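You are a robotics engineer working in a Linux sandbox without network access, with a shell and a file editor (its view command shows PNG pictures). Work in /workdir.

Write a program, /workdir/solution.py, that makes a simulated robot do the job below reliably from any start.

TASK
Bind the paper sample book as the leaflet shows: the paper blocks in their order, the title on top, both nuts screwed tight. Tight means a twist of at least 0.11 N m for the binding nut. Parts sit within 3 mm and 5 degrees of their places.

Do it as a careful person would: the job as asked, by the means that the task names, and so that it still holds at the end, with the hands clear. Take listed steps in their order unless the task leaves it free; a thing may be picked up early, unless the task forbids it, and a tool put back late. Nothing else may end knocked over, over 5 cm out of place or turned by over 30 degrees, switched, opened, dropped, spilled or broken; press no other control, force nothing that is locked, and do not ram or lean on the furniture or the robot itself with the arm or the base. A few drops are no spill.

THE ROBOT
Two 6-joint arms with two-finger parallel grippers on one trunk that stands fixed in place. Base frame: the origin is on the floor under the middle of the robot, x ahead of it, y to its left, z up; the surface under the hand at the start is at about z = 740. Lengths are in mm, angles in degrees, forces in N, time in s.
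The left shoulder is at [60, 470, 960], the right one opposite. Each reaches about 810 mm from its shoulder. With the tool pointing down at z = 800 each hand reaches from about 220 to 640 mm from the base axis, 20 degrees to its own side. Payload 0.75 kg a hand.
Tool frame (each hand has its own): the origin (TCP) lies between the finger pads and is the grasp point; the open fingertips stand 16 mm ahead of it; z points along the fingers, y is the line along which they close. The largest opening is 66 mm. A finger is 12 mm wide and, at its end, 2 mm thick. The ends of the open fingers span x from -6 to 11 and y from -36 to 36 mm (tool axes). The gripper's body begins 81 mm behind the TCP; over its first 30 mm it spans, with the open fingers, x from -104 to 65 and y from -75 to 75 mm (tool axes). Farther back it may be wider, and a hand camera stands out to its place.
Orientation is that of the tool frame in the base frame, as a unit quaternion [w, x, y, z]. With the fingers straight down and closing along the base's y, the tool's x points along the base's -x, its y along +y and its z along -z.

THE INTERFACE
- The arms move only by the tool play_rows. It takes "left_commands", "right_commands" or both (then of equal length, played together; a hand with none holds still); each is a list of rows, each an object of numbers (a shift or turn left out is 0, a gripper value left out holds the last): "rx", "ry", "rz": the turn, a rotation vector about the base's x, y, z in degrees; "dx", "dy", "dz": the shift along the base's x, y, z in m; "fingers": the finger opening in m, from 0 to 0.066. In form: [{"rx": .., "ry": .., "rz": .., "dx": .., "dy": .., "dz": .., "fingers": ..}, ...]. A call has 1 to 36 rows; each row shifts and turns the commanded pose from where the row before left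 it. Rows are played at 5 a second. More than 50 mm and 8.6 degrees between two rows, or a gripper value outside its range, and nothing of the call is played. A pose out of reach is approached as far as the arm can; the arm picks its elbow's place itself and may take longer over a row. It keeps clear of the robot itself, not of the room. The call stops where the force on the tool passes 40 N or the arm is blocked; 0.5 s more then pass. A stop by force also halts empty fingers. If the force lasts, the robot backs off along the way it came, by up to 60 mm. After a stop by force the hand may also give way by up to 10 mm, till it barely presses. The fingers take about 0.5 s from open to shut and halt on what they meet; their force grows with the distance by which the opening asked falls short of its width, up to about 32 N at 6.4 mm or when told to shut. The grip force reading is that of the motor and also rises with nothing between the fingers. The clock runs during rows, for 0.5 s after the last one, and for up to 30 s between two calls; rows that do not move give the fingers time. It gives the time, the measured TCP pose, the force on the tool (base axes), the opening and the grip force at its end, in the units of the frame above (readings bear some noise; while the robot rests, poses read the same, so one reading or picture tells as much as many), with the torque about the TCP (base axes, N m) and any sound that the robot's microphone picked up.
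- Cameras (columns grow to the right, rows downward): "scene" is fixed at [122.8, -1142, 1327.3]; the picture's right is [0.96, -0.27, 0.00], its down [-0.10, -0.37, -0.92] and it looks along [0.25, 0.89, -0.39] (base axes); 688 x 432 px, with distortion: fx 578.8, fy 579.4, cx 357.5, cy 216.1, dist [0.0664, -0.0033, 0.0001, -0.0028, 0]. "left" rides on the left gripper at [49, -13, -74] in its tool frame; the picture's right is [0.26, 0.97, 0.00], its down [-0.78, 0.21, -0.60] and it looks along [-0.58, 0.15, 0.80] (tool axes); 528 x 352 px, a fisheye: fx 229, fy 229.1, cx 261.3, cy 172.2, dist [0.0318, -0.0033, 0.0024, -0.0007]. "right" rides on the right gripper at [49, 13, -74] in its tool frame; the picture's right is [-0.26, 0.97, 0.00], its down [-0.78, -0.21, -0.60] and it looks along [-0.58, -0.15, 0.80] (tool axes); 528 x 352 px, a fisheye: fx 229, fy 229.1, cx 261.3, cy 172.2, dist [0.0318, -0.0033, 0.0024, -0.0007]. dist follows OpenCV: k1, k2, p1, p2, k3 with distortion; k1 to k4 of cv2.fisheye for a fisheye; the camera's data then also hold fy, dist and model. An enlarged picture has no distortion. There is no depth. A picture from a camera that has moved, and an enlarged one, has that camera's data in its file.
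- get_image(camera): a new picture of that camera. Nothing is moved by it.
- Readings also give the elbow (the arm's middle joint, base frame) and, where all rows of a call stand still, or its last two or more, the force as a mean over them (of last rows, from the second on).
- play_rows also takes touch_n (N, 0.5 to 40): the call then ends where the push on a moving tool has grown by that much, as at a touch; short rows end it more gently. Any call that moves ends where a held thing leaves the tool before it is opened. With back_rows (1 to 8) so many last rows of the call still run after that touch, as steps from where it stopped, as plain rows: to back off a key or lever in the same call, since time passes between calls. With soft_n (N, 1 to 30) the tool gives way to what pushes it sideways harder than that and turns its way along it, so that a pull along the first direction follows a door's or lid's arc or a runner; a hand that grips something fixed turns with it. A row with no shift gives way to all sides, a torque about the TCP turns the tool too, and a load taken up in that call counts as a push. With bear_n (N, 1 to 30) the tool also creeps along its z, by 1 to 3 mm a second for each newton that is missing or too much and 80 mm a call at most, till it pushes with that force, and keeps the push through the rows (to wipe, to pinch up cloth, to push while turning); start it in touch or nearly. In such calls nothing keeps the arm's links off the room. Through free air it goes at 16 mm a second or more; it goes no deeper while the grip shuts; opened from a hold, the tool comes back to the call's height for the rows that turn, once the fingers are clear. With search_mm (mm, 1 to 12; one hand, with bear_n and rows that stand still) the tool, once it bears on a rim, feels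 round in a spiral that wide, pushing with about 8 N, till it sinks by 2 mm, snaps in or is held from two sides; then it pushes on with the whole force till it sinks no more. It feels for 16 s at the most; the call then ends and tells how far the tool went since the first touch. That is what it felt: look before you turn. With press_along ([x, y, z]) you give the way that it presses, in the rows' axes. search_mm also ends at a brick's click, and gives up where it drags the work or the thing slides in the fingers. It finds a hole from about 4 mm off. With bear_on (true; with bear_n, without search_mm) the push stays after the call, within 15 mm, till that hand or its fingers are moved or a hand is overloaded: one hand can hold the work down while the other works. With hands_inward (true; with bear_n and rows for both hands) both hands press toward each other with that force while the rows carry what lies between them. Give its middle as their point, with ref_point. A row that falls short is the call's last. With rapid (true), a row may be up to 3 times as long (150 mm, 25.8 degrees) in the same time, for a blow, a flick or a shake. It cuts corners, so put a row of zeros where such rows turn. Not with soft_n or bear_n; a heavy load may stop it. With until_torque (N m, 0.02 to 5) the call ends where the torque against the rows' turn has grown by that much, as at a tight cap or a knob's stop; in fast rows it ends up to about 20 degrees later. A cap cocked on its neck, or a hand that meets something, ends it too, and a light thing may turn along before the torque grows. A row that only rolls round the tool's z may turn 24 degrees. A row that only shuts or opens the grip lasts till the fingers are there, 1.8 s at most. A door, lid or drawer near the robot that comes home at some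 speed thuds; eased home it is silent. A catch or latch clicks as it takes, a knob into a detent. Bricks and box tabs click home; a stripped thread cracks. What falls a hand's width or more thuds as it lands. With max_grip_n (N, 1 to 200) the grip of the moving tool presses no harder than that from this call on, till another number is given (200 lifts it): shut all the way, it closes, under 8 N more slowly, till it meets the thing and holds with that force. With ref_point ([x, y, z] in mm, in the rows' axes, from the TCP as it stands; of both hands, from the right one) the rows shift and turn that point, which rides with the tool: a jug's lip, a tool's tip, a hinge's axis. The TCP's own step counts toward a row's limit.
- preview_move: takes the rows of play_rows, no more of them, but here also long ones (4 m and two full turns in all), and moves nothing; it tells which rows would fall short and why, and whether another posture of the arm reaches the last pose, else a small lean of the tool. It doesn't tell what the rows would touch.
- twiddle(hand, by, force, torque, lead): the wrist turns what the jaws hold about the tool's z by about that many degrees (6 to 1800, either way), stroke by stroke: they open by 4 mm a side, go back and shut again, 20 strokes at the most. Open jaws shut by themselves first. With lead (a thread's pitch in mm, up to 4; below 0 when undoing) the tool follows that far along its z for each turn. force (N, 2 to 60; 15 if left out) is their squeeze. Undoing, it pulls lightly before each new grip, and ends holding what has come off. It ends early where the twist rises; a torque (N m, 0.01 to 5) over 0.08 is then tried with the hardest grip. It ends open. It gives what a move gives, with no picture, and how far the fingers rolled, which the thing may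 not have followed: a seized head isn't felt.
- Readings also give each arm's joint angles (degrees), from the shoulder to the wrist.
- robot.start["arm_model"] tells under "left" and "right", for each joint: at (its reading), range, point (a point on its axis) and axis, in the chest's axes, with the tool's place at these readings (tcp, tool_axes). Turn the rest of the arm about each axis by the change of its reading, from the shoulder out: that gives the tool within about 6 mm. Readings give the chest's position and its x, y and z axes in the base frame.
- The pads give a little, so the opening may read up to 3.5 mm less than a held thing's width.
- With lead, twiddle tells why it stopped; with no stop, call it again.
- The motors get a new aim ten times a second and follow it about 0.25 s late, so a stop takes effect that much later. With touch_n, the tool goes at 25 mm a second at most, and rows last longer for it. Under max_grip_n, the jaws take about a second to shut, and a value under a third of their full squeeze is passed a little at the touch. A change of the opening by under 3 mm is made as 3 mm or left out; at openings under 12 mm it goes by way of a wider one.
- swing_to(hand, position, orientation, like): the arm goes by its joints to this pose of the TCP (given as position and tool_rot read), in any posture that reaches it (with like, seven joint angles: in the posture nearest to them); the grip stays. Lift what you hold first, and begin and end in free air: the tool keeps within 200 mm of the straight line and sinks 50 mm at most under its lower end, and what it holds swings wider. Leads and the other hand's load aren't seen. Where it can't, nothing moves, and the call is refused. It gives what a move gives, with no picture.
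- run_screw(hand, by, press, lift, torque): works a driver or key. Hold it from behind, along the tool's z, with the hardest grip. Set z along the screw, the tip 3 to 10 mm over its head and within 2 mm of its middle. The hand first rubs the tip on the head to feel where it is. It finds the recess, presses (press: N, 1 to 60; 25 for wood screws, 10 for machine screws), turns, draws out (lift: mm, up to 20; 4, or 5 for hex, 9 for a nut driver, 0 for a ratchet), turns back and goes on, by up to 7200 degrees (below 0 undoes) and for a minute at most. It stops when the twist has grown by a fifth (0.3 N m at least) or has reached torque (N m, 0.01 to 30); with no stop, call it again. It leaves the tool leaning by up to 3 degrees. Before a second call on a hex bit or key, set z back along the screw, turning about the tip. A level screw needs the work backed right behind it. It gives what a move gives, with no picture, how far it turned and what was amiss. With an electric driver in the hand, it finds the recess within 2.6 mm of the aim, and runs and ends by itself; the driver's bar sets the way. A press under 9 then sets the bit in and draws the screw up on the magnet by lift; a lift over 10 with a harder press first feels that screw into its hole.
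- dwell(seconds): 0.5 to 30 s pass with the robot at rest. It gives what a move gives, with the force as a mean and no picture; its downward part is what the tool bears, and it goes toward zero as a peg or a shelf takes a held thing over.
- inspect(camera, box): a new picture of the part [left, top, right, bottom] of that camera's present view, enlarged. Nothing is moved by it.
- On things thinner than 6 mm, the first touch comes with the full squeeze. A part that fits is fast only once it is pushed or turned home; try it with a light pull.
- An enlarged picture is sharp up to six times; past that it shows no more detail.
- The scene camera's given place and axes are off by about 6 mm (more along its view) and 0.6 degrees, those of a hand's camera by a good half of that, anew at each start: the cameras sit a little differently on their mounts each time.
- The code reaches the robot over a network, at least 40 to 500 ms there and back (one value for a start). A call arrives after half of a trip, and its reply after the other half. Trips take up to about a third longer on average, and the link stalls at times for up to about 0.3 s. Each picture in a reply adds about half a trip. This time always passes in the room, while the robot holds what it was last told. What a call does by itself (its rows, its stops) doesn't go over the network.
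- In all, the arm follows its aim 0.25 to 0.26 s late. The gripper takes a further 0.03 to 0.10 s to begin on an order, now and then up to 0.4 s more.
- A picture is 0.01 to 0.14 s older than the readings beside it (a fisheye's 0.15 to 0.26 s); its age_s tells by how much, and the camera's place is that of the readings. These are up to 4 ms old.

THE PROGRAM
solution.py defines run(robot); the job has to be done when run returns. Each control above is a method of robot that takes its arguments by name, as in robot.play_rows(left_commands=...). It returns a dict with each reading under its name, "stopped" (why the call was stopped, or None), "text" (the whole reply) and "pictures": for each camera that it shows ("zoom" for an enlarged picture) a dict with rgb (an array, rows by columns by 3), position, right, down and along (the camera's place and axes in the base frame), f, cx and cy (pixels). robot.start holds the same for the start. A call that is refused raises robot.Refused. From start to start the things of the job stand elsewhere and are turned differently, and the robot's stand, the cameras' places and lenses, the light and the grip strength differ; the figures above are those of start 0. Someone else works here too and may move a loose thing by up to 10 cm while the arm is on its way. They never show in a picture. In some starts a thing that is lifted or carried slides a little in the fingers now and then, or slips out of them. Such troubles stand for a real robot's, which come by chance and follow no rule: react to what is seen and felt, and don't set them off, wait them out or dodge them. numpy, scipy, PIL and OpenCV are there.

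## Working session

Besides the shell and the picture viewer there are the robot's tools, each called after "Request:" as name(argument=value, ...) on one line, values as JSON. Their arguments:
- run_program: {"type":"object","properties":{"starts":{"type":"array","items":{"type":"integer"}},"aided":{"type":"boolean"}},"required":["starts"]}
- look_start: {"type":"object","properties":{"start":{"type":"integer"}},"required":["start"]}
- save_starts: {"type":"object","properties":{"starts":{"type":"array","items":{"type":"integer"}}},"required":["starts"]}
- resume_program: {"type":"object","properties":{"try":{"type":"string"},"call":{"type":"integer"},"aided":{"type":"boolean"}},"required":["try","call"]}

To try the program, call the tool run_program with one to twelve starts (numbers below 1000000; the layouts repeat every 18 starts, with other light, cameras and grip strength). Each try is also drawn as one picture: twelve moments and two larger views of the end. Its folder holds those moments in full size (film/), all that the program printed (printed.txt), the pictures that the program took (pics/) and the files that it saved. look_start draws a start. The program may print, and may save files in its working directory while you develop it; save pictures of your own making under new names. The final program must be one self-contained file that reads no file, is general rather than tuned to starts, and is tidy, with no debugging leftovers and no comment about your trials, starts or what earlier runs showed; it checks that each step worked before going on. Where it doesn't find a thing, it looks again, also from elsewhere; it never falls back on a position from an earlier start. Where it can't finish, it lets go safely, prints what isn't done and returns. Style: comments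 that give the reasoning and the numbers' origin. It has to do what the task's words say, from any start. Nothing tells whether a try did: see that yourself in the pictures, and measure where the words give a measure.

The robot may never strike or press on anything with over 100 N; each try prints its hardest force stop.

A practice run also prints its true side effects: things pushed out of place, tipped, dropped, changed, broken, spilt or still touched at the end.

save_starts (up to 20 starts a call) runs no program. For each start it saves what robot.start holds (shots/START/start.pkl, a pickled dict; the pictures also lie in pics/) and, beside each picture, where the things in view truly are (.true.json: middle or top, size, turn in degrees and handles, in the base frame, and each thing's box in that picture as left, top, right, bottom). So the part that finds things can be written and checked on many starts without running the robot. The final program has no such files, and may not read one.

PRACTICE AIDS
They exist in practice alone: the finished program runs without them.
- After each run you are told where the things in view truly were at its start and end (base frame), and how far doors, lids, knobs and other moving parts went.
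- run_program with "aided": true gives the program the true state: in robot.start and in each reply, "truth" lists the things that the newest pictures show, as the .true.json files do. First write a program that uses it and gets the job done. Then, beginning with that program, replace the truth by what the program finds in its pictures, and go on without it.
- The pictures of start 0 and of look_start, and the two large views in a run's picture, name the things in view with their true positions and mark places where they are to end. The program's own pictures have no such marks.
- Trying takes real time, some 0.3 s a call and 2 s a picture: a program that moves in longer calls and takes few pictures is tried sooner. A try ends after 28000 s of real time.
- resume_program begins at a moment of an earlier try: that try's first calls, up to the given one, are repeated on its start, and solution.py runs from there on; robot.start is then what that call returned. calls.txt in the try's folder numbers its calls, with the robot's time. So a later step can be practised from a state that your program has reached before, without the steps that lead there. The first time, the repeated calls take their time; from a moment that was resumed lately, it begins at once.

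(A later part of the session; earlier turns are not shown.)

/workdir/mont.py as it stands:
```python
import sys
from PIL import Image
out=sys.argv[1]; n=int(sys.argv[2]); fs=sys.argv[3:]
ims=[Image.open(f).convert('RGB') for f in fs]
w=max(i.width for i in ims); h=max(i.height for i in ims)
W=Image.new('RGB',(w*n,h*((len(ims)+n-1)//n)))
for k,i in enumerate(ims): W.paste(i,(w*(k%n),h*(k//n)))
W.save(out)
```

```bash
cd /workdir; cat runs/003*/printed.txt; ls runs/003*/pics | head
```

```text
/workdir/runs/003_start0 ['.link', 'solution.py', 'printed.txt', 'pics'] 3.13.15 (main, Aug  5 2026, 12:25:43) [GCC 15.3.0] True
['Refused', 'start']
start 0.0 [339.0, 96.5, 1022.1] [ 0.69  0.57 -0.23] [-0.4, -0.1, 0.1] [-0.02, 0.0, -0.01] [53.2, 22.4, 0.0, 66.2, 0.1, 92.4, 53.0] None ['scene', 'right', 'left']
zero 0.9 [339.0, 96.8, 1022.2] [ 0.8   0.57 -0.23] [-1.3, 1.7, -0.6] [-0.05, -0.05, 0.0] [53.2, 22.4, 0.0, 66.2, 0.0, 92.4, 53.0] None []
t: 0.9
left_position: [339.0, 96.8, 1022.2]
left_tool_rot: [-0.005, 0.002, 1.0, 0.007]
left_wrist_force: [-1.3, 1.7, -0.6]
left_mean force: [-0.73, 0.94, -0.64]
left_wrist_torque: [-0.05, -0.05, 0.0]
left_grip_width: 66.0
left_gripper_force: 0.2
left_joint angles: [53.2, 22.4, 0.0, 66.2, 0.0, 92.4, 53.0]
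left_elbow: [162.2, 334.0, 1215.0]
right_position: [359.9, -210.7, 1002.6]
right_tool_rot: [-0.006, -0.002, 1.0, -0.005]
right_wrist_force: [-0.4, 0.3, 0.1]
right_mean force: [-0.05, 0.22, 0.17]
right_wrist_torque: [-0.02, -0.02, 0.0]
right_grip_width: 66.0
right_gripper_force: 0.1
right_joint angles: [40.8, 8.4, 0.0, 90.4, 0.1, 82.1, 40.6]
right_elbow: [138.1, -403.0, 1247.9]
left joints allow a turn about the tool's z of: [220.0, -120.0]
chest position: [-0.1, -0.0, 960.0]
chest axes: [[1.0, 0.0, 0.0], [0.0, 1.0, 0.0], [0.0, 0.0, 1.0]]
dict_keys(['stopped', 'text', 't', 'left_position', 'left_tool_rot', 'left_wrist_force', 'left_mean force', 'left_wrist_torque', 'left_grip_width', 'left_gripper_force', 'left_joint angles', 'left_elbow', 'right_position', 'right_tool_rot', 'right_wrist_force', 'right_mean force', 'right_wrist_torque', 'right_grip_width', 'right_gripper_force', 'right_joint angles', 'right_elbow', "left joints allow a turn about the tool's z of", 'chest position', 'chest axes', 'pictures'])
zero 2.0 [339.1, 96.8, 1022.3] [ 0.8   0.57 -0.23] [-0.2, 1.1, -1.1] [-0.06, -0.02, 0.04] [53.2, 22.4, 0.0, 66.1, 0.0, 92.5, 53.0] None []
move 100,-40,-150 3.9 [436.1, 59.4, 872.9] [ 0.92  0.8  -0.11] [-3.0, 3.7, 0.7] [0.04, 0.05, 0.01] [47.5, 48.4, 0.0, 49.6, 0.0, 83.2, 47.3] None []
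zero 5.4 [436.6, 58.9, 872.9] [ 0.8   0.57 -0.23] [-2.1, 2.6, 0.1] [0.05, 0.0, 0.03] [47.5, 48.4, 0.0, 49.6, 0.0, 83.0, 47.3] None []
x1 6.4 [436.7, 59.0, 873.1] [ 0.69  0.57 -0.23] [-1.8, 2.3, 0.6] [0.04, 0.05, 0.01] [47.5, 48.4, 0.0, 49.6, 0.0, 83.0, 47.3] None []
x1 7.4 [437.8, 58.4, 872.3] [ 0.57  0.46 -0.34] [-3.8, 3.6, 0.4] [-0.01, -0.04, 0.0] [47.5, 48.6, 0.0, 49.2, 0.0, 83.0, 47.1] None []
x1 8.5 [438.9, 57.5, 873.1] [ 0.57  0.46 -0.23] [-4.2, 4.8, -0.8] [-0.05, -0.08, -0.01] [47.4, 48.9, 0.0, 48.8, 0.0, 83.1, 47.2] None []
x1 9.5 [439.6, 57.9, 872.8] [ 0.57  0.46 -0.23] [-3.1, 4.6, -1.2] [-0.03, -0.06, -0.02] [47.3, 49.0, 0.0, 48.6, 0.0, 83.2, 47.1] None []
x1 10.5 [440.1, 57.5, 872.4] [ 0.57  0.46 -0.34] [-4.6, 3.3, -0.3] [-0.04, -0.06, -0.03] [47.3, 49.3, 0.0, 48.1, 0.0, 83.4, 47.0] None []
x1 11.6 [441.5, 57.5, 872.3] [ 0.57  0.46 -0.23] [-4.0, 4.9, -0.3] [-0.05, -0.07, -0.03] [47.2, 49.5, 0.0, 47.7, 0.0, 83.6, 46.9] None []
x1 12.6 [442.5, 58.0, 872.8] [ 0.57  0.46 -0.23] [-4.1, 5.0, 0.4] [-0.02, -0.06, 0.02] [47.1, 49.6, 0.0, 47.4, 0.0, 83.8, 46.9] None []
x1 13.6 [443.9, 58.5, 873.3] [ 0.46  0.46 -0.23] [-4.0, 5.2, -0.7] [-0.06, -0.09, 0.0] [47.0, 49.7, 0.0, 47.1, 0.0, 83.9, 46.8] None []
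x-1 14.7 [443.9, 58.3, 872.7] [ 0.57  0.46 -0.23] [-0.3, 1.4, 0.7] [0.07, 0.06, 0.01] [47.0, 49.8, 0.0, 47.1, 0.0, 83.9, 46.8] None []
x-1 15.8 [443.9, 58.3, 872.4] [ 0.46  0.46 -0.23] [1.8, -1.7, 1.4] [0.06, 0.07, 0.01] [47.0, 49.8, 0.0, 47.2, 0.0, 83.8, 46.8] None []
x-1 16.8 [443.8, 58.4, 872.0] [ 0.57  0.46 -0.23] [0.0, -0.8, 0.3] [0.04, 0.04, 0.0] [47.0, 49.8, 0.0, 47.2, 0.0, 83.8, 46.8] None []
x-1 17.8 [443.2, 59.2, 870.2] [ 0.69  0.57 -0.23] [2.6, -3.0, 0.6] [0.03, 0.03, -0.01] [47.0, 49.8, 0.0, 47.6, 0.0, 83.6, 46.8] None []
x-1 18.8 [441.7, 60.2, 866.7] [ 0.92  0.92 -0.11] [2.5, -3.4, -0.1] [0.04, 0.04, -0.02] [47.0, 49.7, 0.0, 48.3, 0.0, 83.3, 46.8] None []
x-1 19.8 [440.8, 60.1, 865.7] [ 1.03  0.92 -0.11] [3.3, -2.8, 0.7] [0.1, 0.02, -0.03] [47.1, 49.7, 0.0, 48.6, 0.0, 83.1, 46.9] None []
x-1 20.9 [439.5, 60.5, 863.8] [ 1.03  1.03 -0.11] [4.5, -3.9, -0.1] [0.08, 0.09, -0.04] [47.2, 49.7, 0.0, 49.0, 0.0, 82.9, 47.0] None []
x-1 21.9 [439.2, 60.5, 863.7] [ 1.26  1.15 -0.11] [4.3, -4.4, 0.1] [0.07, 0.05, 0.0] [47.2, 49.7, 0.0, 49.0, 0.0, 82.9, 47.0] None []
y1 22.9 [438.2, 61.8, 860.7] [ 1.37  1.26 -0.11] [4.4, -5.4, -0.5] [0.05, 0.05, 0.04] [47.2, 49.6, 0.0, 49.7, 0.0, 82.6, 47.0] None []
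y1 24.0 [437.1, 63.0, 857.7] [ 1.6   1.49 -0.11] [4.1, -6.1, -0.9] [0.07, 0.03, -0.01] [47.2, 49.6, 0.0, 50.4, 0.0, 82.2, 47.0] None []
y1 25.0 [437.0, 63.0, 857.8] [ 1.6   1.49 -0.11] [4.8, -7.3, -0.9] [0.02, 0.04, 0.04] [47.2, 49.6, 0.0, 50.4, 0.0, 82.2, 47.0] None []
y1 26.1 [436.3, 63.4, 857.9] [ 1.6   1.49 -0.11] [5.0, -5.1, 0.4] [0.05, 0.06, 0.04] [47.2, 49.3, 0.0, 50.9, 0.0, 82.0, 47.0] None []
y1 27.1 [436.2, 63.5, 858.1] [ 1.6   1.37 -0.11] [4.7, -5.6, 0.1] [0.06, 0.03, -0.02] [47.2, 49.2, 0.0, 51.0, 0.0, 81.9, 47.0] None []
y1 28.2 [435.2, 64.6, 858.5] [ 1.6   1.49 -0.23] [4.2, -6.1, -0.7] [0.05, 0.05, -0.01] [47.2, 48.9, 0.0, 51.6, 0.0, 81.7, 47.0] None []
y1 29.4 [435.0, 65.0, 858.7] [ 1.6   1.49 -0.23] [5.2, -5.1, -0.8] [0.07, 0.03, 0.02] [47.2, 48.7, 0.0, 51.8, 0.0, 81.6, 46.9] None []
y1 30.4 [435.1, 66.3, 858.7] [ 1.6   1.49 -0.23] [4.8, -4.8, -1.3] [0.01, 0.06, 0.01] [47.1, 48.4, 0.0, 52.4, 0.0, 81.4, 46.8] None []
y-1 31.4 [435.1, 66.4, 859.0] [ 1.49  1.37 -0.23] [1.1, -2.5, -1.0] [-0.01, -0.03, -0.01] [47.1, 48.4, 0.0, 52.4, 0.0, 81.4, 46.8] None []
y-1 32.5 [435.4, 66.4, 859.5] [ 1.49  1.37 -0.23] [-1.1, 0.5, -0.7] [-0.03, -0.06, 0.01] [47.1, 48.4, 0.0, 52.3, 0.0, 81.4, 46.8] None []
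y-1 33.5 [435.9, 65.6, 860.7] [ 1.37  1.26 -0.23] [-1.1, 1.3, -0.9] [-0.04, -0.04, -0.01] [47.1, 48.3, 0.0, 52.1, 0.0, 81.5, 46.8] None []
y-1 34.6 [436.0, 65.6, 861.2] [ 1.37  1.26 -0.23] [-1.3, 1.2, -1.9] [-0.03, -0.03, -0.01] [47.1, 48.3, 0.0, 52.0, 0.0, 81.6, 46.8] None []
y-1 35.6 [436.8, 64.9, 863.5] [ 1.26  1.15 -0.23] [-1.4, 1.9, -0.4] [-0.04, -0.04, -0.03] [47.1, 48.3, 0.0, 51.6, 0.0, 81.7, 46.8] None []
y-1 36.7 [437.8, 63.5, 866.7] [ 1.03  0.92 -0.23] [-2.8, 3.3, -1.5] [-0.02, -0.05, 0.0] [47.1, 48.3, 0.0, 51.0, 0.0, 82.0, 46.9] None []
y-1 37.8 [437.8, 62.5, 867.9] [ 0.92  0.8  -0.11] [-2.9, 2.8, -0.3] [-0.05, -0.06, 0.0] [47.2, 48.3, 0.0, 50.8, 0.0, 82.1, 47.0] None []
y-1 38.8 [438.9, 61.2, 871.0] [ 0.69  0.57 -0.11] [-3.4, 4.5, 0.4] [-0.06, -0.07, -0.01] [47.2, 48.4, 0.0, 50.1, 0.0, 82.5, 47.0] None []
z1 39.9 [438.0, 60.0, 872.4] [ 0.57  0.57 -0.23] [-4.5, 4.1, -0.9] [-0.02, -0.03, -0.02] [47.3, 48.4, 0.0, 49.8, 0.0, 82.8, 47.1] None []
z1 41.0 [438.0, 60.0, 872.5] [ 0.69  0.57 -0.23] [-2.9, 3.3, -0.6] [-0.02, -0.01, 0.02] [47.3, 48.4, 0.0, 49.7, 0.0, 82.8, 47.1] None []
z1 42.0 [437.7, 60.3, 872.6] [ 0.8   0.69 -0.23] [-2.6, 3.3, -0.5] [-0.06, -0.03, -0.01] [47.3, 48.4, 0.0, 49.7, 0.0, 83.0, 47.1] None []
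z1 43.0 [437.8, 60.2, 873.7] [ 0.8   0.69 -0.23] [-3.5, 3.2, -0.5] [-0.04, -0.06, -0.01] [47.3, 48.4, 0.0, 49.5, 0.0, 83.2, 47.1] None []
z1 44.1 [437.7, 60.2, 873.8] [ 0.8   0.69 -0.23] [-2.1, 2.5, -0.1] [-0.05, -0.04, -0.04] [47.3, 48.4, 0.0, 49.4, 0.0, 83.3, 47.1] None []
z1 45.2 [437.5, 60.4, 874.0] [ 0.92  0.8  -0.23] [-2.2, 2.4, -1.4] [-0.06, -0.05, 0.02] [47.3, 48.4, 0.0, 49.4, 0.0, 83.4, 47.1] None []
z1 46.4 [437.4, 60.5, 874.1] [ 0.92  0.8  -0.23] [-1.2, 2.3, -0.6] [-0.06, -0.06, -0.02] [47.3, 48.4, 0.0, 49.3, 0.0, 83.5, 47.1] None []
z1 47.5 [438.1, 59.7, 877.7] [ 0.8   0.69 -0.23] [-3.8, 3.2, -1.0] [-0.06, -0.04, 0.0] [47.3, 48.5, 0.0, 48.7, 0.0, 84.0, 47.1] None []
z-1 48.6 [438.4, 59.2, 877.7] [ 0.57  0.57 -0.23] [1.9, -1.1, -0.5] [0.08, 0.04, 0.02] [47.3, 48.4, 0.0, 48.7, 0.0, 83.8, 47.1] None []
z-1 49.6 [438.5, 59.2, 877.6] [ 0.57  0.57 -0.23] [2.1, -1.7, 0.8] [0.04, 0.03, -0.02] [47.3, 48.4, 0.0, 48.7, 0.0, 83.7, 47.1] None []
z-1 50.7 [438.5, 59.0, 877.2] [ 0.57  0.57 -0.23] [-0.1, 0.5, 0.8] [0.06, 0.04, -0.03] [47.3, 48.5, 0.0, 48.7, 0.0, 83.7, 47.1] None []
z-1 51.7 [438.7, 58.7, 877.1] [ 0.46  0.46 -0.23] [-0.3, -0.2, 1.1] [0.05, 0.06, 0.01] [47.4, 48.5, 0.0, 48.7, 0.0, 83.6, 47.1] None []
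z-1 52.8 [439.2, 58.2, 876.9] [ 0.34  0.46 -0.23] [0.8, -1.9, 1.6] [0.07, 0.05, -0.01] [47.4, 48.5, 0.0, 48.7, 0.0, 83.4, 47.1] None []
z-1 53.8 [438.8, 58.3, 875.7] [ 0.34  0.46 -0.23] [0.8, -0.3, 0.3] [0.06, 0.05, -0.02] [47.4, 48.5, 0.0, 49.0, 0.0, 83.1, 47.1] None []
z-1 54.9 [438.7, 58.3, 875.4] [ 0.34  0.46 -0.23] [-1.1, 0.1, 1.0] [0.05, 0.04, -0.01] [47.4, 48.5, 0.0, 49.0, 0.0, 83.1, 47.1] None []
z-1 55.9 [438.9, 58.1, 875.2] [ 0.34  0.46 -0.23] [-0.2, 0.6, 1.6] [0.06, 0.08, 0.02] [47.4, 48.5, 0.0, 49.0, 0.0, 83.0, 47.1] None []
rx1 56.9 [437.9, 59.8, 872.4] [ 0.92  0.69 -0.23] [-2.9, 4.6, 0.2] [-0.1, -0.04, -0.03] [47.4, 48.7, 0.0, 49.2, -0.1, 83.3, 47.2] None []
rx1 58.1 [438.2, 59.6, 872.1] [ 1.26  0.57 -0.11] [-4.5, 4.8, -0.2] [-0.09, -0.02, 0.01] [47.5, 49.1, 0.0, 48.5, -0.4, 83.8, 47.4] None []
rx1 59.1 [437.1, 59.6, 872.7] [ 1.83  0.46 -0.11] [-4.4, 4.4, -0.1] [-0.08, -0.04, -0.02] [47.7, 49.1, 0.0, 48.3, -0.8, 84.3, 47.6] None []
rx1 60.2 [437.9, 59.3, 872.5] [2.29 0.92 0.  ] [-4.3, 5.2, -0.2] [-0.08, 0.0, -0.03] [47.7, 50.1, 0.0, 46.6, -0.9, 85.7, 47.7] None []
rx-1 61.4 [438.6, 58.2, 869.8] [ 2.06  0.57 -0.11] [0.7, -1.3, 0.6] [-0.03, -0.04, 0.02] [47.7, 50.1, 0.0, 47.1, -0.9, 84.7, 47.7] None []
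rx-1 62.5 [437.5, 58.4, 869.3] [2.06 0.92 0.  ] [2.4, -2.8, 0.8] [0.1, 0.05, 0.0] [47.7, 50.1, 0.0, 47.2, -0.7, 84.8, 47.7] None []
rx-1 63.5 [436.1, 57.9, 864.1] [ 1.6   1.15 -0.11] [3.1, -4.4, -0.1] [0.08, 0.01, 0.01] [47.7, 50.0, 0.0, 48.3, -0.3, 83.7, 47.6] None []
rx-1 64.5 [435.8, 57.6, 862.8] [ 1.37  1.26 -0.23] [4.2, -4.5, 0.6] [0.09, 0.04, -0.02] [47.6, 50.0, 0.0, 48.6, 0.1, 83.4, 47.4] None []
ry1 65.5 [435.9, 57.9, 862.8] [ 1.37  1.26 -0.11] [3.6, -3.8, -0.3] [0.06, 0.02, 0.0] [47.6, 50.0, 0.0, 48.6, 0.1, 83.4, 47.4] None []
ry1 66.6 [435.3, 58.9, 862.9] [ 1.15  2.06 -0.23] [-0.2, 1.6, -1.7] [-0.03, -0.1, -0.02] [47.3, 50.0, 0.0, 48.6, 0.7, 83.8, 47.0] None []
ry1 67.6 [435.4, 58.2, 869.6] [ 1.15  2.29 -0.34] [-3.8, 4.1, 0.0] [-0.04, -0.06, 0.02] [47.3, 50.0, 0.0, 47.3, 0.9, 85.1, 46.9] None []
ry1 68.8 [435.3, 57.9, 870.5] [ 0.92  2.52 -0.46] [-3.5, 4.0, 0.0] [-0.04, -0.12, 0.02] [47.2, 50.0, 0.0, 47.0, 1.2, 85.4, 46.7] None []
ry-1 69.8 [436.7, 57.9, 871.4] [ 0.8   2.29 -0.46] [0.7, 0.0, 0.3] [0.06, 0.08, 0.0] [47.1, 50.0, 0.0, 46.9, 1.2, 85.3, 46.6] None []
ry-1 70.8 [437.7, 58.1, 869.7] [ 0.8   1.95 -0.46] [2.4, -2.6, 0.5] [0.0, 0.1, -0.03] [47.1, 50.0, 0.0, 47.3, 1.0, 84.8, 46.6] None []
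ry-1 71.9 [438.7, 59.5, 865.2] [ 1.15  1.6  -0.34] [4.2, -4.4, 0.5] [0.07, 0.04, 0.0] [47.2, 50.0, 0.0, 48.2, 0.5, 83.8, 46.7] None []
ry-1 72.9 [437.2, 61.0, 859.4] [ 1.37  1.72 -0.34] [4.5, -5.8, -1.0] [0.04, 0.11, 0.01] [47.2, 49.9, 0.0, 49.4, 0.4, 82.9, 46.8] None []
rz1 74.0 [437.1, 61.3, 859.6] [1.49 1.72 0.23] [0.1, -1.6, -1.4] [-0.08, 0.0, 0.02] [47.2, 49.9, 0.0, 49.4, 0.3, 83.0, 47.4] None []
rz1 75.0 [437.4, 61.0, 858.9] [1.49 1.26 0.8 ] [4.6, -6.1, -1.6] [0.05, 0.04, 0.01] [47.3, 49.9, 0.0, 49.6, 0.0, 82.6, 48.1] None []
rz1 76.1 [436.6, 61.3, 857.8] [1.49 1.49 1.26] [3.6, -4.7, -0.8] [0.04, -0.01, 0.02] [47.3, 49.8, 0.0, 49.9, 0.1, 82.4, 48.5] None []
rz1 77.2 [435.7, 62.0, 858.4] [1.83 1.6  1.72] [-0.9, 0.8, -0.7] [-0.1, -0.01, 0.0] [47.3, 49.8, 0.0, 49.9, 0.1, 82.8, 49.1] None []
rz-1 78.2 [435.8, 61.8, 858.8] [1.72 1.6  1.6 ] [0.9, -2.0, -1.6] [0.03, 0.05, 0.01] [47.3, 49.8, 0.0, 49.8, 0.1, 82.8, 48.8] None []
rz-1 79.2 [436.0, 61.5, 859.6] [1.72 1.6  1.26] [-1.1, 1.3, -1.4] [-0.04, -0.07, -0.02] [47.3, 49.8, 0.0, 49.7, 0.2, 83.0, 48.5] None []
rz-1 80.3 [436.7, 60.4, 858.6] [1.26 1.37 0.46] [4.7, -4.8, -0.8] [0.05, 0.06, 0.0] [47.3, 49.7, 0.0, 49.9, 0.2, 82.3, 47.8] None []
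rz-1 81.3 [436.6, 60.8, 858.8] [1.37 1.37 0.23] [1.6, -1.5, -1.6] [-0.08, -0.04, 0.0] [47.3, 49.7, 0.0, 49.9, 0.1, 82.3, 47.6] None []
46.28208351135254
left hand would fall short: row 1 (row 1: the arm is stretched; short by 252.0 mm and 0.0 degrees; no clear posture reaches the last pose from here)
t: 83.6
left_position: [436.8, 60.9, 859.4]
left_tool_rot: [-0.011, -0.002, 1.0, 0.012]
left_wrist_force: [1.0, -1.0, -0.8]
left_mean force: [1.63, -1.99, -1.15]
left_wrist_torque: [-0.09, 0.0, 0.0]
left_grip_width: 66.0
left_gripper_force: 0.1
left_joint angles: [47.3, 49.6, 0.0, 49.9, 0.1, 82.4, 47.6]
left_elbow: [240.9, 274.2, 1109.1]
right_position: [360.0, -211.1, 1002.7]
right_tool_rot: [-0.006, -0.001, 1.0, -0.005]
right_wrist_force: [0.0, -0.6, 0.2]
right_mean force: [0.3, -0.02, -0.12]
right_wrist_torque: [0.01, -0.04, -0.01]
right_grip_width: 66.0
right_gripper_force: 0.1
right_joint angles: [40.7, 8.4, 0.0, 90.4, 0.2, 82.1, 40.5]
right_elbow: [138.1, -403.0, 1247.9]
chest position: [-0.1, -0.0, 960.0]
chest axes: [[1.0, 0.0, 0.0], [0.0, 1.0, 0.0], [0.0, 0.0, 1.0]]
000_left.json
000_left.png
000_right.json
000_right.png
000_scene.json
000_scene.png
```

```bash
cd /workdir; cat > kin.py <<'E'
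import numpy as np
from scipy.spatial.transform import Rotation as Rot
IDX=[0,1,3,4,5,6]
def rotm(v): return Rot.from_rotvec(v).as_matrix()
def quat_R(q): return Rot.from_quat([q[1],q[2],q[3],q[0]]).as_matrix()
class Chain:
    def __init__(s,m,chest=(0,0,960)):
        s.q0=np.array(m['at'])[IDX]; s.pt=np.array(m['point'])[IDX]+chest
        s.ax=np.array(m['axis'])[IDX]; s.ax/=np.linalg.norm(s.ax,axis=1)[:,None]
        s.p=np.array(m['tcp'])+chest; s.R=Rot.from_matrix(np.array(m['tool_axes']).T).as_matrix()
    def fk(s,q,jac=False):
        R=np.eye(3); t=np.zeros(3); A=[];P=[]
        for i in range(6):
            A.append(R@s.ax[i]); P.append(R@s.pt[i]+t)
            Ri=rotm(s.ax[i]*np.radians(q[i]-s.q0[i]))
            t=t+R@(s.pt[i]-Ri@s.pt[i]); R=R@Ri
        p=R@s.p+t; R=R@s.R
        if jac:
            A=np.array(A);P=np.array(P)
            return p,R,np.vstack([np.cross(A,p-P).T*np.pi/180,A.T])
        return p,R
    def ik(s,p,R,q):
        q=np.array(q,float)
        for _ in range(30):
            pp,RR,J=s.fk(q,True)
            e=np.r_[p-pp,Rot.from_matrix(R@RR.T).as_rotvec(degrees=True)]
            d=np.linalg.solve(J,e); d*=min(1,15/max(1e-9,np.abs(d).max())); q+=d
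            if np.abs(d).max()<1e-6: break
        return q
E
cat > an1.py <<'E'
import re,pickle,ast
from kin import *
np.set_printoptions(precision=2,suppress=True,linewidth=200)
st=pickle.load(open('shots/0/start.pkl','rb'))
c=Chain(st['arm_model']['left'])
p,R=c.fk(c.q0); q=c.q0
for l in open('runs/003_start0/printed.txt'):
    m=re.match(r'(zero|move 100,-40,-150|r?[xyz]-?1) [\d.]+ (\[.*?\]) (\[.*?\]) (\[.*?\]) (\[.*?\]) (\[.*?\])',l)
    if not m: continue
    t=m[1]
    if t.startswith('move'): p=p+[100,-40,-150]
    elif t[0] in 'xyz' and t!='zero': p=p+np.eye(3)['xyz'.index(t[0])]*int(t[1:])
    elif t[0]=='r': R=rotm(np.eye(3)['xyz'.index(t[1])]*np.radians(0.5*int(t[2:])))@R
    q=c.ik(p,R,q)
    pr=np.array(ast.literal_eval(m[2])); e=np.array([float(x) for x in m[3][1:-1].split()])
    Rr=rotm(np.radians(e))@rotm([0,np.pi,0])
    qr=np.array(ast.literal_eval(m[6]))[IDX]
    print(t[:5].ljust(5),q,qr-q,c.fk(qr)[0]-pr)
E
python3 an1.py | cut -c1-125 | head -64
```

```text
zero  [53.18 22.43 66.17  0.09 92.38 52.95] [ 0.02 -0.03  0.03 -0.09  0.02  0.05] [0.1  0.15 0.09]
zero  [53.18 22.43 66.17  0.09 92.38 52.95] [ 0.02 -0.03 -0.07 -0.09  0.12  0.05] [-0.01  0.16  0.51]
move  [47.47 49.42 47.86 -0.01 83.7  47.24] [ 0.03 -1.02  1.74  0.01 -0.5   0.06] [0.12 0.03 0.29]
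zero  [47.47 49.42 47.86 -0.01 83.7  47.24] [ 0.03 -1.02  1.74  0.01 -0.7   0.06] [0.09 0.01 0.28]
x1    [47.4  49.63 47.46 -0.01 83.89 47.17] [ 0.1  -1.23  2.14  0.01 -0.89  0.13] [-0.01 -0.09  0.08]
x1    [47.32 49.84 47.06 -0.01 84.09 47.09] [ 0.18 -1.24  2.14  0.01 -1.09  0.01] [-0.17 -0.5   0.98]
x1    [47.25 50.06 46.65 -0.01 84.28 47.02] [ 0.15 -1.16  2.15  0.01 -1.18  0.18] [ 0.04  0.42 -0.68]
x1    [47.18 50.28 46.23 -0.01 84.48 46.94] [ 0.12 -1.28  2.37  0.01 -1.28  0.16] [ 0.28  0.43 -0.33]
x1    [47.1  50.5  45.81 -0.01 84.68 46.87] [ 0.2  -1.2   2.29  0.01 -1.28  0.13] [ 0.41  0.15 -0.28]
x1    [47.03 50.72 45.38 -0.01 84.88 46.8 ] [ 0.17 -1.22  2.32  0.01 -1.28  0.1 ] [ 0.18  0.33 -0.07]
x1    [46.95 50.95 44.95 -0.02 85.09 46.72] [ 0.15 -1.35  2.45  0.02 -1.29  0.18] [ 0.16  0.21 -0.  ]
x1    [46.88 51.18 44.51 -0.02 85.3  46.65] [ 0.12 -1.48  2.59  0.02 -1.4   0.15] [-0.02 -0.16  0.07]
x-1   [46.95 50.95 44.95 -0.02 85.09 46.72] [ 0.05 -1.15  2.15  0.02 -1.19  0.08] [-0.12  0.15 -0.31]
x-1   [47.03 50.72 45.38 -0.01 84.88 46.8 ] [-0.03 -0.92  1.82  0.01 -1.08  0.  ] [-0.17  0.2  -0.53]
x-1   [47.1  50.5  45.81 -0.01 84.68 46.87] [-0.1  -0.7   1.39  0.01 -0.88 -0.07] [-0.07  0.1  -0.13]
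x-1   [47.18 50.28 46.23 -0.01 84.48 46.94] [-0.18 -0.48  1.37  0.01 -0.88 -0.14] [-0.12  0.   -0.4 ]
x-1   [47.25 50.06 46.65 -0.01 84.28 47.02] [-0.25 -0.36  1.65  0.01 -0.98 -0.22] [0.2  0.26 0.47]
x-1   [47.32 49.84 47.06 -0.01 84.09 47.09] [-0.22 -0.14  1.54  0.01 -0.99 -0.19] [-0.    0.12 -0.07]
x-1   [47.4  49.63 47.46 -0.01 83.89 47.17] [-0.2   0.07  1.54  0.01 -0.99 -0.17] [-0.1  -0.21 -0.23]
x-1   [47.47 49.42 47.86 -0.01 83.7  47.24] [-0.27  0.28  1.14  0.01 -0.8  -0.24] [ 0.2  -0.21 -0.13]
y1    [47.41 49.19 48.3  -0.01 83.5  47.17] [-0.21  0.41  1.4   0.01 -0.9  -0.17] [-0.02 -0.19  0.27]
y1    [47.34 48.96 48.72 -0.01 83.3  47.1 ] [-0.14  0.64  1.68  0.01 -1.1  -0.1 ] [-0.05 -0.17 -0.31]
y1    [47.27 48.74 49.15 -0.01 83.1  47.04] [-0.07  0.86  1.25  0.01 -0.9  -0.04] [ 0.05 -0.17 -0.41]
y1    [47.2  48.52 49.56 -0.01 82.9  46.97] [ 0.    0.78  1.34  0.01 -0.9   0.03] [ 0.09  0.14 -0.14]
y1    [47.13 48.3  49.97 -0.01 82.71 46.9 ] [ 0.07  0.9   1.03  0.01 -0.81  0.1 ] [ 0.25 -0.02  0.11]
y1    [47.06 48.09 50.38 -0.01 82.52 46.83] [ 0.14  0.81  1.22  0.01 -0.82  0.17] [ 0.28 -0.08 -0.43]
y1    [46.99 47.87 50.79 -0.02 82.33 46.76] [ 0.21  0.83  1.01  0.02 -0.73  0.14] [ 0.36 -0.34  0.28]
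y1    [46.92 47.66 51.18 -0.02 82.14 46.69] [ 0.18  0.74  1.22  0.02 -0.74  0.11] [-0.02  0.07  0.13]
y-1   [46.99 47.87 50.79 -0.02 82.33 46.76] [ 0.11  0.53  1.61  0.02 -0.93  0.04] [-0.02 -0.03 -0.17]
y-1   [47.06 48.09 50.38 -0.01 82.52 46.83] [ 0.04  0.31  1.92  0.01 -1.12 -0.03] [-0.02 -0.35 -0.17]
y-1   [47.13 48.3  49.97 -0.01 82.71 46.9 ] [-0.03 -0.    2.13  0.01 -1.21 -0.1 ] [-0.03 -0.08  0.61]
y-1   [47.2  48.52 49.56 -0.01 82.9  46.97] [-0.1  -0.22  2.44  0.01 -1.3  -0.17] [-0.07 -0.15  0.63]
y-1   [47.27 48.74 49.15 -0.01 83.1  47.04] [-0.17 -0.44  2.45  0.01 -1.4  -0.24] [ 0.09 -0.48  0.36]
y-1   [47.34 48.96 48.72 -0.01 83.3  47.1 ] [-0.24 -0.66  2.28  0.01 -1.3  -0.2 ] [ 0.16 -0.23  0.23]
y-1   [47.41 49.19 48.3  -0.01 83.5  47.17] [-0.21 -0.89  2.5   0.01 -1.4  -0.17] [-0.2  -0.27  0.06]
y-1   [47.47 49.42 47.86 -0.01 83.7  47.24] [-0.27 -1.02  2.24  0.01 -1.2  -0.24] [-0.31 -0.03 -0.41]
z1    [47.47 49.38 47.75 -0.01 83.86 47.24] [-0.17 -0.98  2.05  0.01 -1.06 -0.14] [ 0.03  0.34 -0.26]
z1    [47.47 49.34 47.63 -0.01 84.02 47.24] [-0.17 -0.94  2.07  0.01 -1.22 -0.14] [0.31 0.03 0.16]
z1    [47.47 49.3  47.51 -0.01 84.18 47.24] [-0.17 -0.9   2.19  0.01 -1.18 -0.14] [0.14 0.24 0.07]
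z1    [47.47 49.26 47.38 -0.01 84.34 47.24] [-0.17 -0.86  2.12  0.01 -1.14 -0.14] [0.14 0.23 0.  ]
z1    [47.47 49.23 47.26 -0.01 84.5  47.24] [-0.17 -0.83  2.14  0.01 -1.2  -0.14] [0.29 0.18 0.42]
z1    [47.47 49.19 47.14 -0.01 84.66 47.24] [-0.17 -0.79  2.26  0.01 -1.26 -0.14] [0.25 0.24 0.23]
z1    [47.47 49.16 47.01 -0.01 84.82 47.24] [-0.17 -0.76  2.29  0.01 -1.32 -0.14] [0.4  0.09 0.65]
z1    [47.47 49.12 46.88 -0.01 84.98 47.24] [-0.17 -0.62  1.82  0.01 -0.98 -0.14] [ 0.11  0.44 -0.82]
z-1   [47.47 49.16 47.01 -0.01 84.82 47.24] [-0.17 -0.76  1.69  0.01 -1.02 -0.14] [0.38 0.32 0.15]
z-1   [47.47 49.19 47.14 -0.01 84.66 47.24] [-0.17 -0.79  1.56  0.01 -0.96 -0.14] [0.52 0.06 0.24]
z-1   [47.47 49.23 47.26 -0.01 84.5  47.24] [-0.17 -0.73  1.44  0.01 -0.8  -0.14] [ 0.42  0.37 -0.33]
z-1   [47.47 49.26 47.38 -0.01 84.34 47.24] [-0.07 -0.76  1.32  0.01 -0.74 -0.14] [-0.26 -0.25 -0.24]
z-1   [47.47 49.3  47.51 -0.01 84.18 47.24] [-0.07 -0.8   1.19  0.01 -0.78 -0.14] [-0.29 -0.26 -0.05]
z-1   [47.47 49.34 47.63 -0.01 84.02 47.24] [-0.07 -0.84  1.37  0.01 -0.92 -0.14] [-0.02 -0.21 -0.41]
z-1   [47.47 49.38 47.75 -0.01 83.86 47.24] [-0.07 -0.88  1.25  0.01 -0.76 -0.14] [ 0.08 -0.21 -0.11]
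z-1   [47.47 49.42 47.86 -0.01 83.7  47.24] [-0.07 -0.92  1.14  0.01 -0.7  -0.14] [ 0.11 -0.27  0.09]
rx1   [47.59 49.82 47.1  -0.34 84.43 47.4 ] [-0.19 -1.12  2.1   0.24 -1.13 -0.2 ] [-0.11 -0.13 -0.07]
rx1   [47.71 50.24 46.32 -0.68 85.17 47.55] [-0.21 -1.14  2.18  0.28 -1.37 -0.15] [ 0.03 -0.31 -0.05]
rx1   [47.83 50.66 45.53 -1.01 85.91 47.7 ] [-0.13 -1.56  2.77  0.21 -1.61 -0.1 ] [ 0.11 -0.02  0.43]
rx1   [47.95 51.09 44.71 -1.34 86.66 47.83] [-0.25 -0.99  1.89  0.44 -0.96 -0.13] [-0.01  0.06 -0.3 ]
rx-1  [47.83 50.66 45.53 -1.01 85.91 47.7 ] [-0.13 -0.56  1.57  0.11 -1.21  0.  ] [ 0.24  0.11 -0.26]
rx-1  [47.71 50.24 46.32 -0.68 85.17 47.55] [-0.01 -0.14  0.88 -0.02 -0.37  0.15] [ 0.31  0.   -0.27]
rx-1  [47.59 49.82 47.1  -0.34 84.43 47.4 ] [ 0.11  0.18  1.2   0.04 -0.73  0.2 ] [0.27 0.03 0.19]
rx-1  [47.47 49.42 47.86 -0.01 83.7  47.24] [ 0.13  0.58  0.74  0.11 -0.3   0.16] [ 0.11  0.22 -0.07]
ry1   [47.34 49.79 47.16  0.36 84.37 47.07] [ 0.26  0.21  1.44 -0.26 -0.97  0.33] [ 0.01 -0.08 -0.07]
ry1   [47.21 50.17 46.45  0.73 85.04 46.9 ] [ 0.09 -0.17  2.15 -0.03 -1.24  0.1 ] [ 0.29  0.51 -0.1 ]
ry1   [47.09 50.56 45.73  1.09 85.73 46.74] [ 0.21 -0.56  1.57 -0.19 -0.63  0.16] [ 0.31  0.04 -0.05]
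ry1   [46.96 50.95 44.98  1.45 86.42 46.59] [ 0.24 -0.95  2.02 -0.25 -1.02  0.11] [0.5  0.14 0.63]
```

```bash
cd /workdir
python3 - <<'E'
import pickle,numpy as np
for s in (0,5,11,13):
    st=pickle.load(open(f'shots/{s}/start.pkl','rb'))
    print(s,st['chest position'],st['chest axes'],st['arm_model']['left']['point'][:2],st['left_tool_rot'],st['right_tool_rot'],{k:(p['f'],p['cx'],p['cy']) for k,p in st['pictures'].items()})
E
cat > solution.py <<'E'
import numpy as np, sys, pickle
sys.path.insert(0,'/workdir')
from kin import *
def run(robot):
    log=[]
    c=Chain(robot.start['arm_model']['left'])
    R=rotm([0,0,-np.pi/2])@rotm([0,np.pi,0]); p=np.array([400.,30,850])
    q4=Rot.from_matrix(R).as_quat()
    r=robot.swing_to(hand='left',position=list(p),orientation=[q4[3],*q4[:3]])
    print(r['text'][:400])
    q=c.ik(p,R,np.array(r['left_joint angles'])[IDX])
    S=dict(p=p,R=R,q=q)
    def goq(q,tag,n=1,extra=0):
        p,R=c.fk(q); d=(p-S['p'])/1000/n; w=Rot.from_matrix(R@S['R'].T).as_rotvec(degrees=True)/n
        r=robot.play_rows(left_commands=[dict(dx=d[0],dy=d[1],dz=d[2],rx=w[0],ry=w[1],rz=w[2])]*n+[{}]*extra)
        S.update(p=p,R=R,q=q); log.append(dict(tag=tag,q=q.copy(),r={k:v for k,v in r.items() if k.startswith('left') or k=='t'}))
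    def pic():
        log[-1]['pic']=robot.inspect(camera='left',box=[150,20,380,250])['pictures']['zoom']
    goq(q,'zero'); pic()
    for j in range(6):
        for k,a in enumerate([.3,.6,.9,1.2,1.5,1.8,1.5,1.2,.9,.6,.3,0,-.3,-.6,-.9,-1.2,-1.5,-1.8,-1.2,-.6,0]):
            goq(q+np.eye(6)[j]*a,f'j{j}')
            if k in (5,11,17,20): pic()
    pickle.dump(log,open('log.pkl','wb'))
E
```

```text
0 [-0.1, -0.0, 960.0] [[1.0, 0.0, 0.0], [0.0, 1.0, 0.0], [0.0, 0.0, 1.0]] [[60.0, 470.0, -48.1], [60.0, 470.0, 0.0]] [-0.005, 0.002, 1.0, 0.006] [-0.006, -0.002, 1.0, -0.005] {'scene': (578.8, 357.5, 216.1), 'right': (229.0, 261.3, 172.2), 'left': (229.0, 261.3, 172.2)}
5 [-0.0, 0.1, 959.9] [[1.0, 0.0, 0.0], [0.0, 1.0, 0.0], [0.0, 0.0, 1.0]] [[60.0, 470.0, -48.0], [60.0, 470.0, 0.0]] [-0.005, 0.002, 1.0, 0.008] [-0.006, -0.001, 1.0, -0.004] {'scene': (578.8, 357.5, 216.1), 'right': (229.0, 261.3, 172.2), 'left': (229.0, 261.3, 172.2)}
11 [-0.1, 0.1, 959.9] [[1.0, 0.0, 0.0], [0.0, 1.0, 0.0], [0.0, 0.0, 1.0]] [[60.0, 470.0, -48.0], [60.0, 470.0, 0.0]] [-0.006, 0.002, 1.0, 0.004] [-0.006, -0.002, 1.0, -0.005] {'scene': (578.8, 357.5, 216.1), 'right': (229.0, 261.3, 172.2), 'left': (229.0, 261.3, 172.2)}
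13 [0.1, -0.0, 960.0] [[1.0, 0.0, 0.0], [0.0, 1.0, 0.0], [0.0, 0.0, 1.0]] [[60.0, 470.0, -48.0], [60.0, 470.0, 0.0]] [-0.005, 0.002, 1.0, 0.004] [-0.004, -0.002, 1.0, -0.007] {'scene': (490.7, 357.5, 216.1), 'right': (229.0, 261.3, 172.2), 'left': (229.0, 261.3, 172.2)}
```

Request:
run_program(starts=[4])

```text
start 4: the program ran to its end; ended at 113 s after 153 calls; force stops 0; side effects: none; picture: runs/004_start4/film.png
truly, at the start (base frame, mm): back cover middle [412.0, 30.0, 768.0], turned -102.0 degrees; blue paper block middle [399.0, -279.0, 760.0], turned -90.0 degrees; green paper block middle [305.0, 299.0, 760.0], turned -84.0 degrees; yellow paper block middle [494.0, 320.0, 760.0], turned -87.0 degrees; pink paper block middle [304.0, -281.0, 760.0], turned -90.0 degrees; white paper block middle [399.0, 309.0, 760.0], turned -84.0 degrees; front cover middle [494.0, -277.0, 757.0], turned -92.0 degrees; binding nut middle [479.0, 193.0, 753.0], turned 4.0 degrees; binding nut middle [330.0, -154.0, 753.0], turned 28.0 degrees; cover board middle [389.0, -269.0, 748.0], turned -89.0 degrees; paper board middle [390.0, 298.0, 748.0], turned -84.0 degrees; sample book leaflet middle [701.0, -46.0, 873.0], turned -82.0 degrees
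truly, at the end (base frame, mm): back cover middle [412.0, 30.0, 768.0], turned -102.0 degrees; blue paper block middle [399.0, -279.0, 760.0], turned -90.0 degrees; green paper block middle [305.0, 299.0, 760.0], turned -84.0 degrees; yellow paper block middle [494.0, 320.0, 760.0], turned -87.0 degrees; pink paper block middle [304.0, -281.0, 760.0], turned -90.0 degrees; white paper block middle [399.0, 309.0, 760.0], turned -84.0 degrees; front cover middle [494.0, -277.0, 757.0], turned -92.0 degrees; binding nut middle [479.0, 193.0, 753.0], turned 4.0 degrees; binding nut middle [330.0, -154.0, 753.0], turned 28.0 degrees; paper board middle [390.0, 298.0, 748.0], turned -84.0 degrees; sample book leaflet middle [701.0, -46.0, 873.0], turned -82.0 degrees; cover board middle [389.0, -269.0, 748.0], turned -89.0 degrees
t: 2.0
left_position: [395.3, 33.6, 841.2]
left_tool_rot: [-0.014, 0.708, 0.707, 0.003]
left_wrist_force: [-2.9, 4.8, -0.1]
left_wrist_torque: [0.02, 0.04, -0.01]
left_grip_width: 65.9
left_gripper_force: 0.1
left_joint angles: [52.5, 48.7, 0.0, 55.3, -0.1, 77.7, -37.6]
left_elbow: [221.0, 260.0, 1113.0]
right_position: [339.4, -243.1, 1078.3]
right_tool_rot: [-0.007, -0.002, 1.0, -0.004]
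right_wr
```

```bash
cd /workdir; python3 -c "import matplotlib; print(matplotlib.__version__)"; cat > plot.py <<'E'
import numpy as np, cv2
def plot(series,w=450,h=300,title='',equal=False):
    im=np.full((h,w,3),255,np.uint8)
    X=np.concatenate([np.asarray(s[0],float) for s in series]);Y=np.concatenate([np.asarray(s[1],float) for s in series])
    x0,x1,y0,y1=X.min(),X.max()+1e-9,Y.min(),Y.max()+1e-9
    cols=[(0,0,220),(0,150,0),(220,0,0),(0,150,220),(200,0,200),(100,100,100),(200,200,0)]
    f=lambda x,y:(int(45+(x-x0)/(x1-x0)*(w-55)),int(h-20-(y-y0)/(y1-y0)*(h-40)))
    if y0<0<y1: cv2.line(im,f(x0,0),f(x1,0),(200,200,200))
    for k,s in enumerate(series):
        P=[f(x,y) for x,y in zip(s[0],s[1])]
        if len(s)<3:
            for a,b in zip(P,P[1:]): cv2.line(im,a,b,cols[k%7],1,cv2.LINE_AA)
        for a in P: cv2.circle(im,a,2,cols[k%7],-1)
    T=lambda t,p:cv2.putText(im,t,p,cv2.FONT_HERSHEY_SIMPLEX,0.4,(0,0,0),1,cv2.LINE_AA)
    T(title,(60,12));T(f'{y1:.2f}',(2,24));T(f'{y0:.2f}',(2,h-20));T(f'{x0:.2f}',(40,h-5));T(f'{x1:.2f}',(w-50,h-5))
    return im
def grid(ims,n):
    h=max(i.shape[0] for i in ims);w=max(i.shape[1] for i in ims)
    G=np.zeros((h*((len(ims)+n-1)//n),w*n,3),np.uint8)
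    for k,i in enumerate(ims): G[h*(k//n):h*(k//n)+i.shape[0],w*(k%n):w*(k%n)+i.shape[1]]=i
    return G
E
cat > an2.py <<'E'
import pickle
from kin import *
from plot import *
log=pickle.load(open('runs/004_start4/log.pkl','rb'))
st=pickle.load(open('shots/4/start.pkl','rb')); c=Chain(st['arm_model']['left'])
ims=[]
for j in range(6):
    L=[l for l in log if l['tag']==f'j{j}']
    qc=np.array([l['q'] for l in L]); qr=np.array([np.array(l['r']['left_joint angles'])[IDX] for l in L])
    q0=log[0]['q']
    t=np.arange(len(L))
    ims.append(plot([(t,qr[:,i]-q0[i]) for i in range(6)]+[(t,qc[:,j]-q0[j])],title=f'joint {j}: red0 green1 blue2 orange3 mag4 grey5'))
cv2.imwrite('view/a.png',grid(ims,3))
P=[l['pic'] for l in log if 'pic' in l]
cv2.imwrite('view/b.png',grid([p['rgb'][:,:,::-1] for p in P[:1]+P[6:7]],2))
E
python3 an2.py
```

```text
Traceback (most recent call last):
  File "<string>", line 1, in <module>
    import matplotlib; print(matplotlib.__version__)
    ^^^^^^^^^^^^^^^^^
ModuleNotFoundError: No module named 'matplotlib'
```

View /workdir/view/a.png

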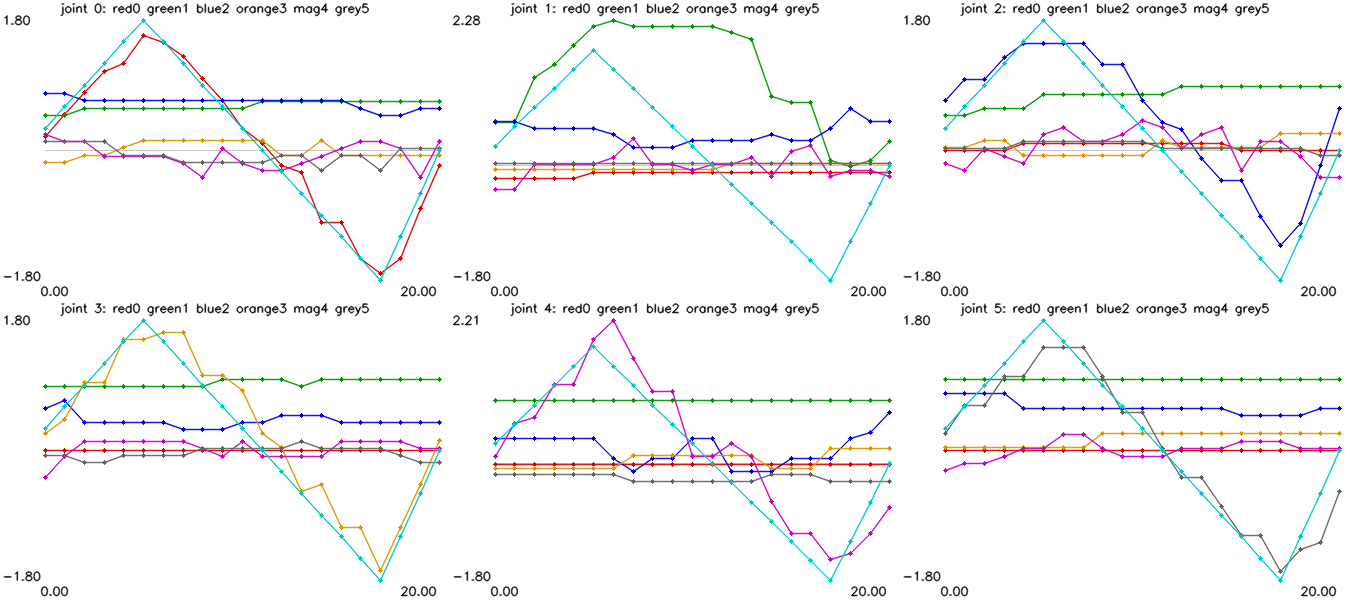

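View /workdir/view/b.png

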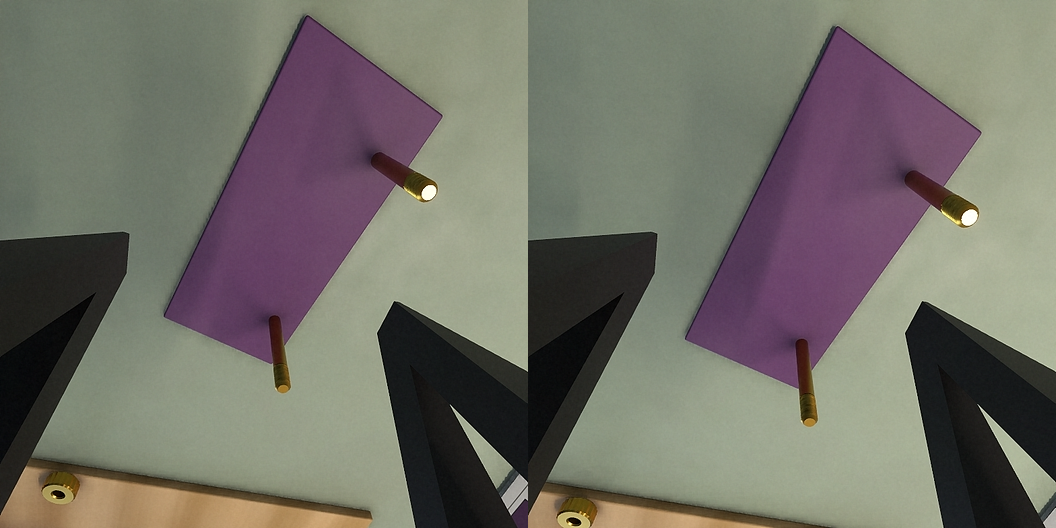

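```bash
cd /workdir; cat > an3.py <<'E'
import pickle
from plot import *
log=pickle.load(open('runs/004_start4/log.pkl','rb'))
p=[l['pic'] for l in log if 'pic' in l][0]
print({k:v for k,v in p.items() if k!='rgb'})
im=p['rgb'][:,:,::-1]
def crop(x,y,s=40,k=5): return cv2.resize(im[max(0,y-s):max(0,y-s)+2*s,x-s:x+s],None,fx=k,fy=k,interpolation=cv2.INTER_NEAREST)
cv2.imwrite('view/a.png',grid([crop(305,30),crop(415,170),crop(180,310),crop(280,360),crop(60,485),crop(390,315)],3))
E
python3 an3.py
```

```text
{'position': array([382.8,  81.3, 916. ]), 'right': array([ 0.9671,  0.2542, -0.0074]), 'down': array([ 0.2118, -0.7885,  0.5775]), 'along': array([ 0.1409, -0.5601, -0.8164]), 'f': 411.4, 'cx': 253.5, 'cy': 360.4, 'age_s': 0.186}
```

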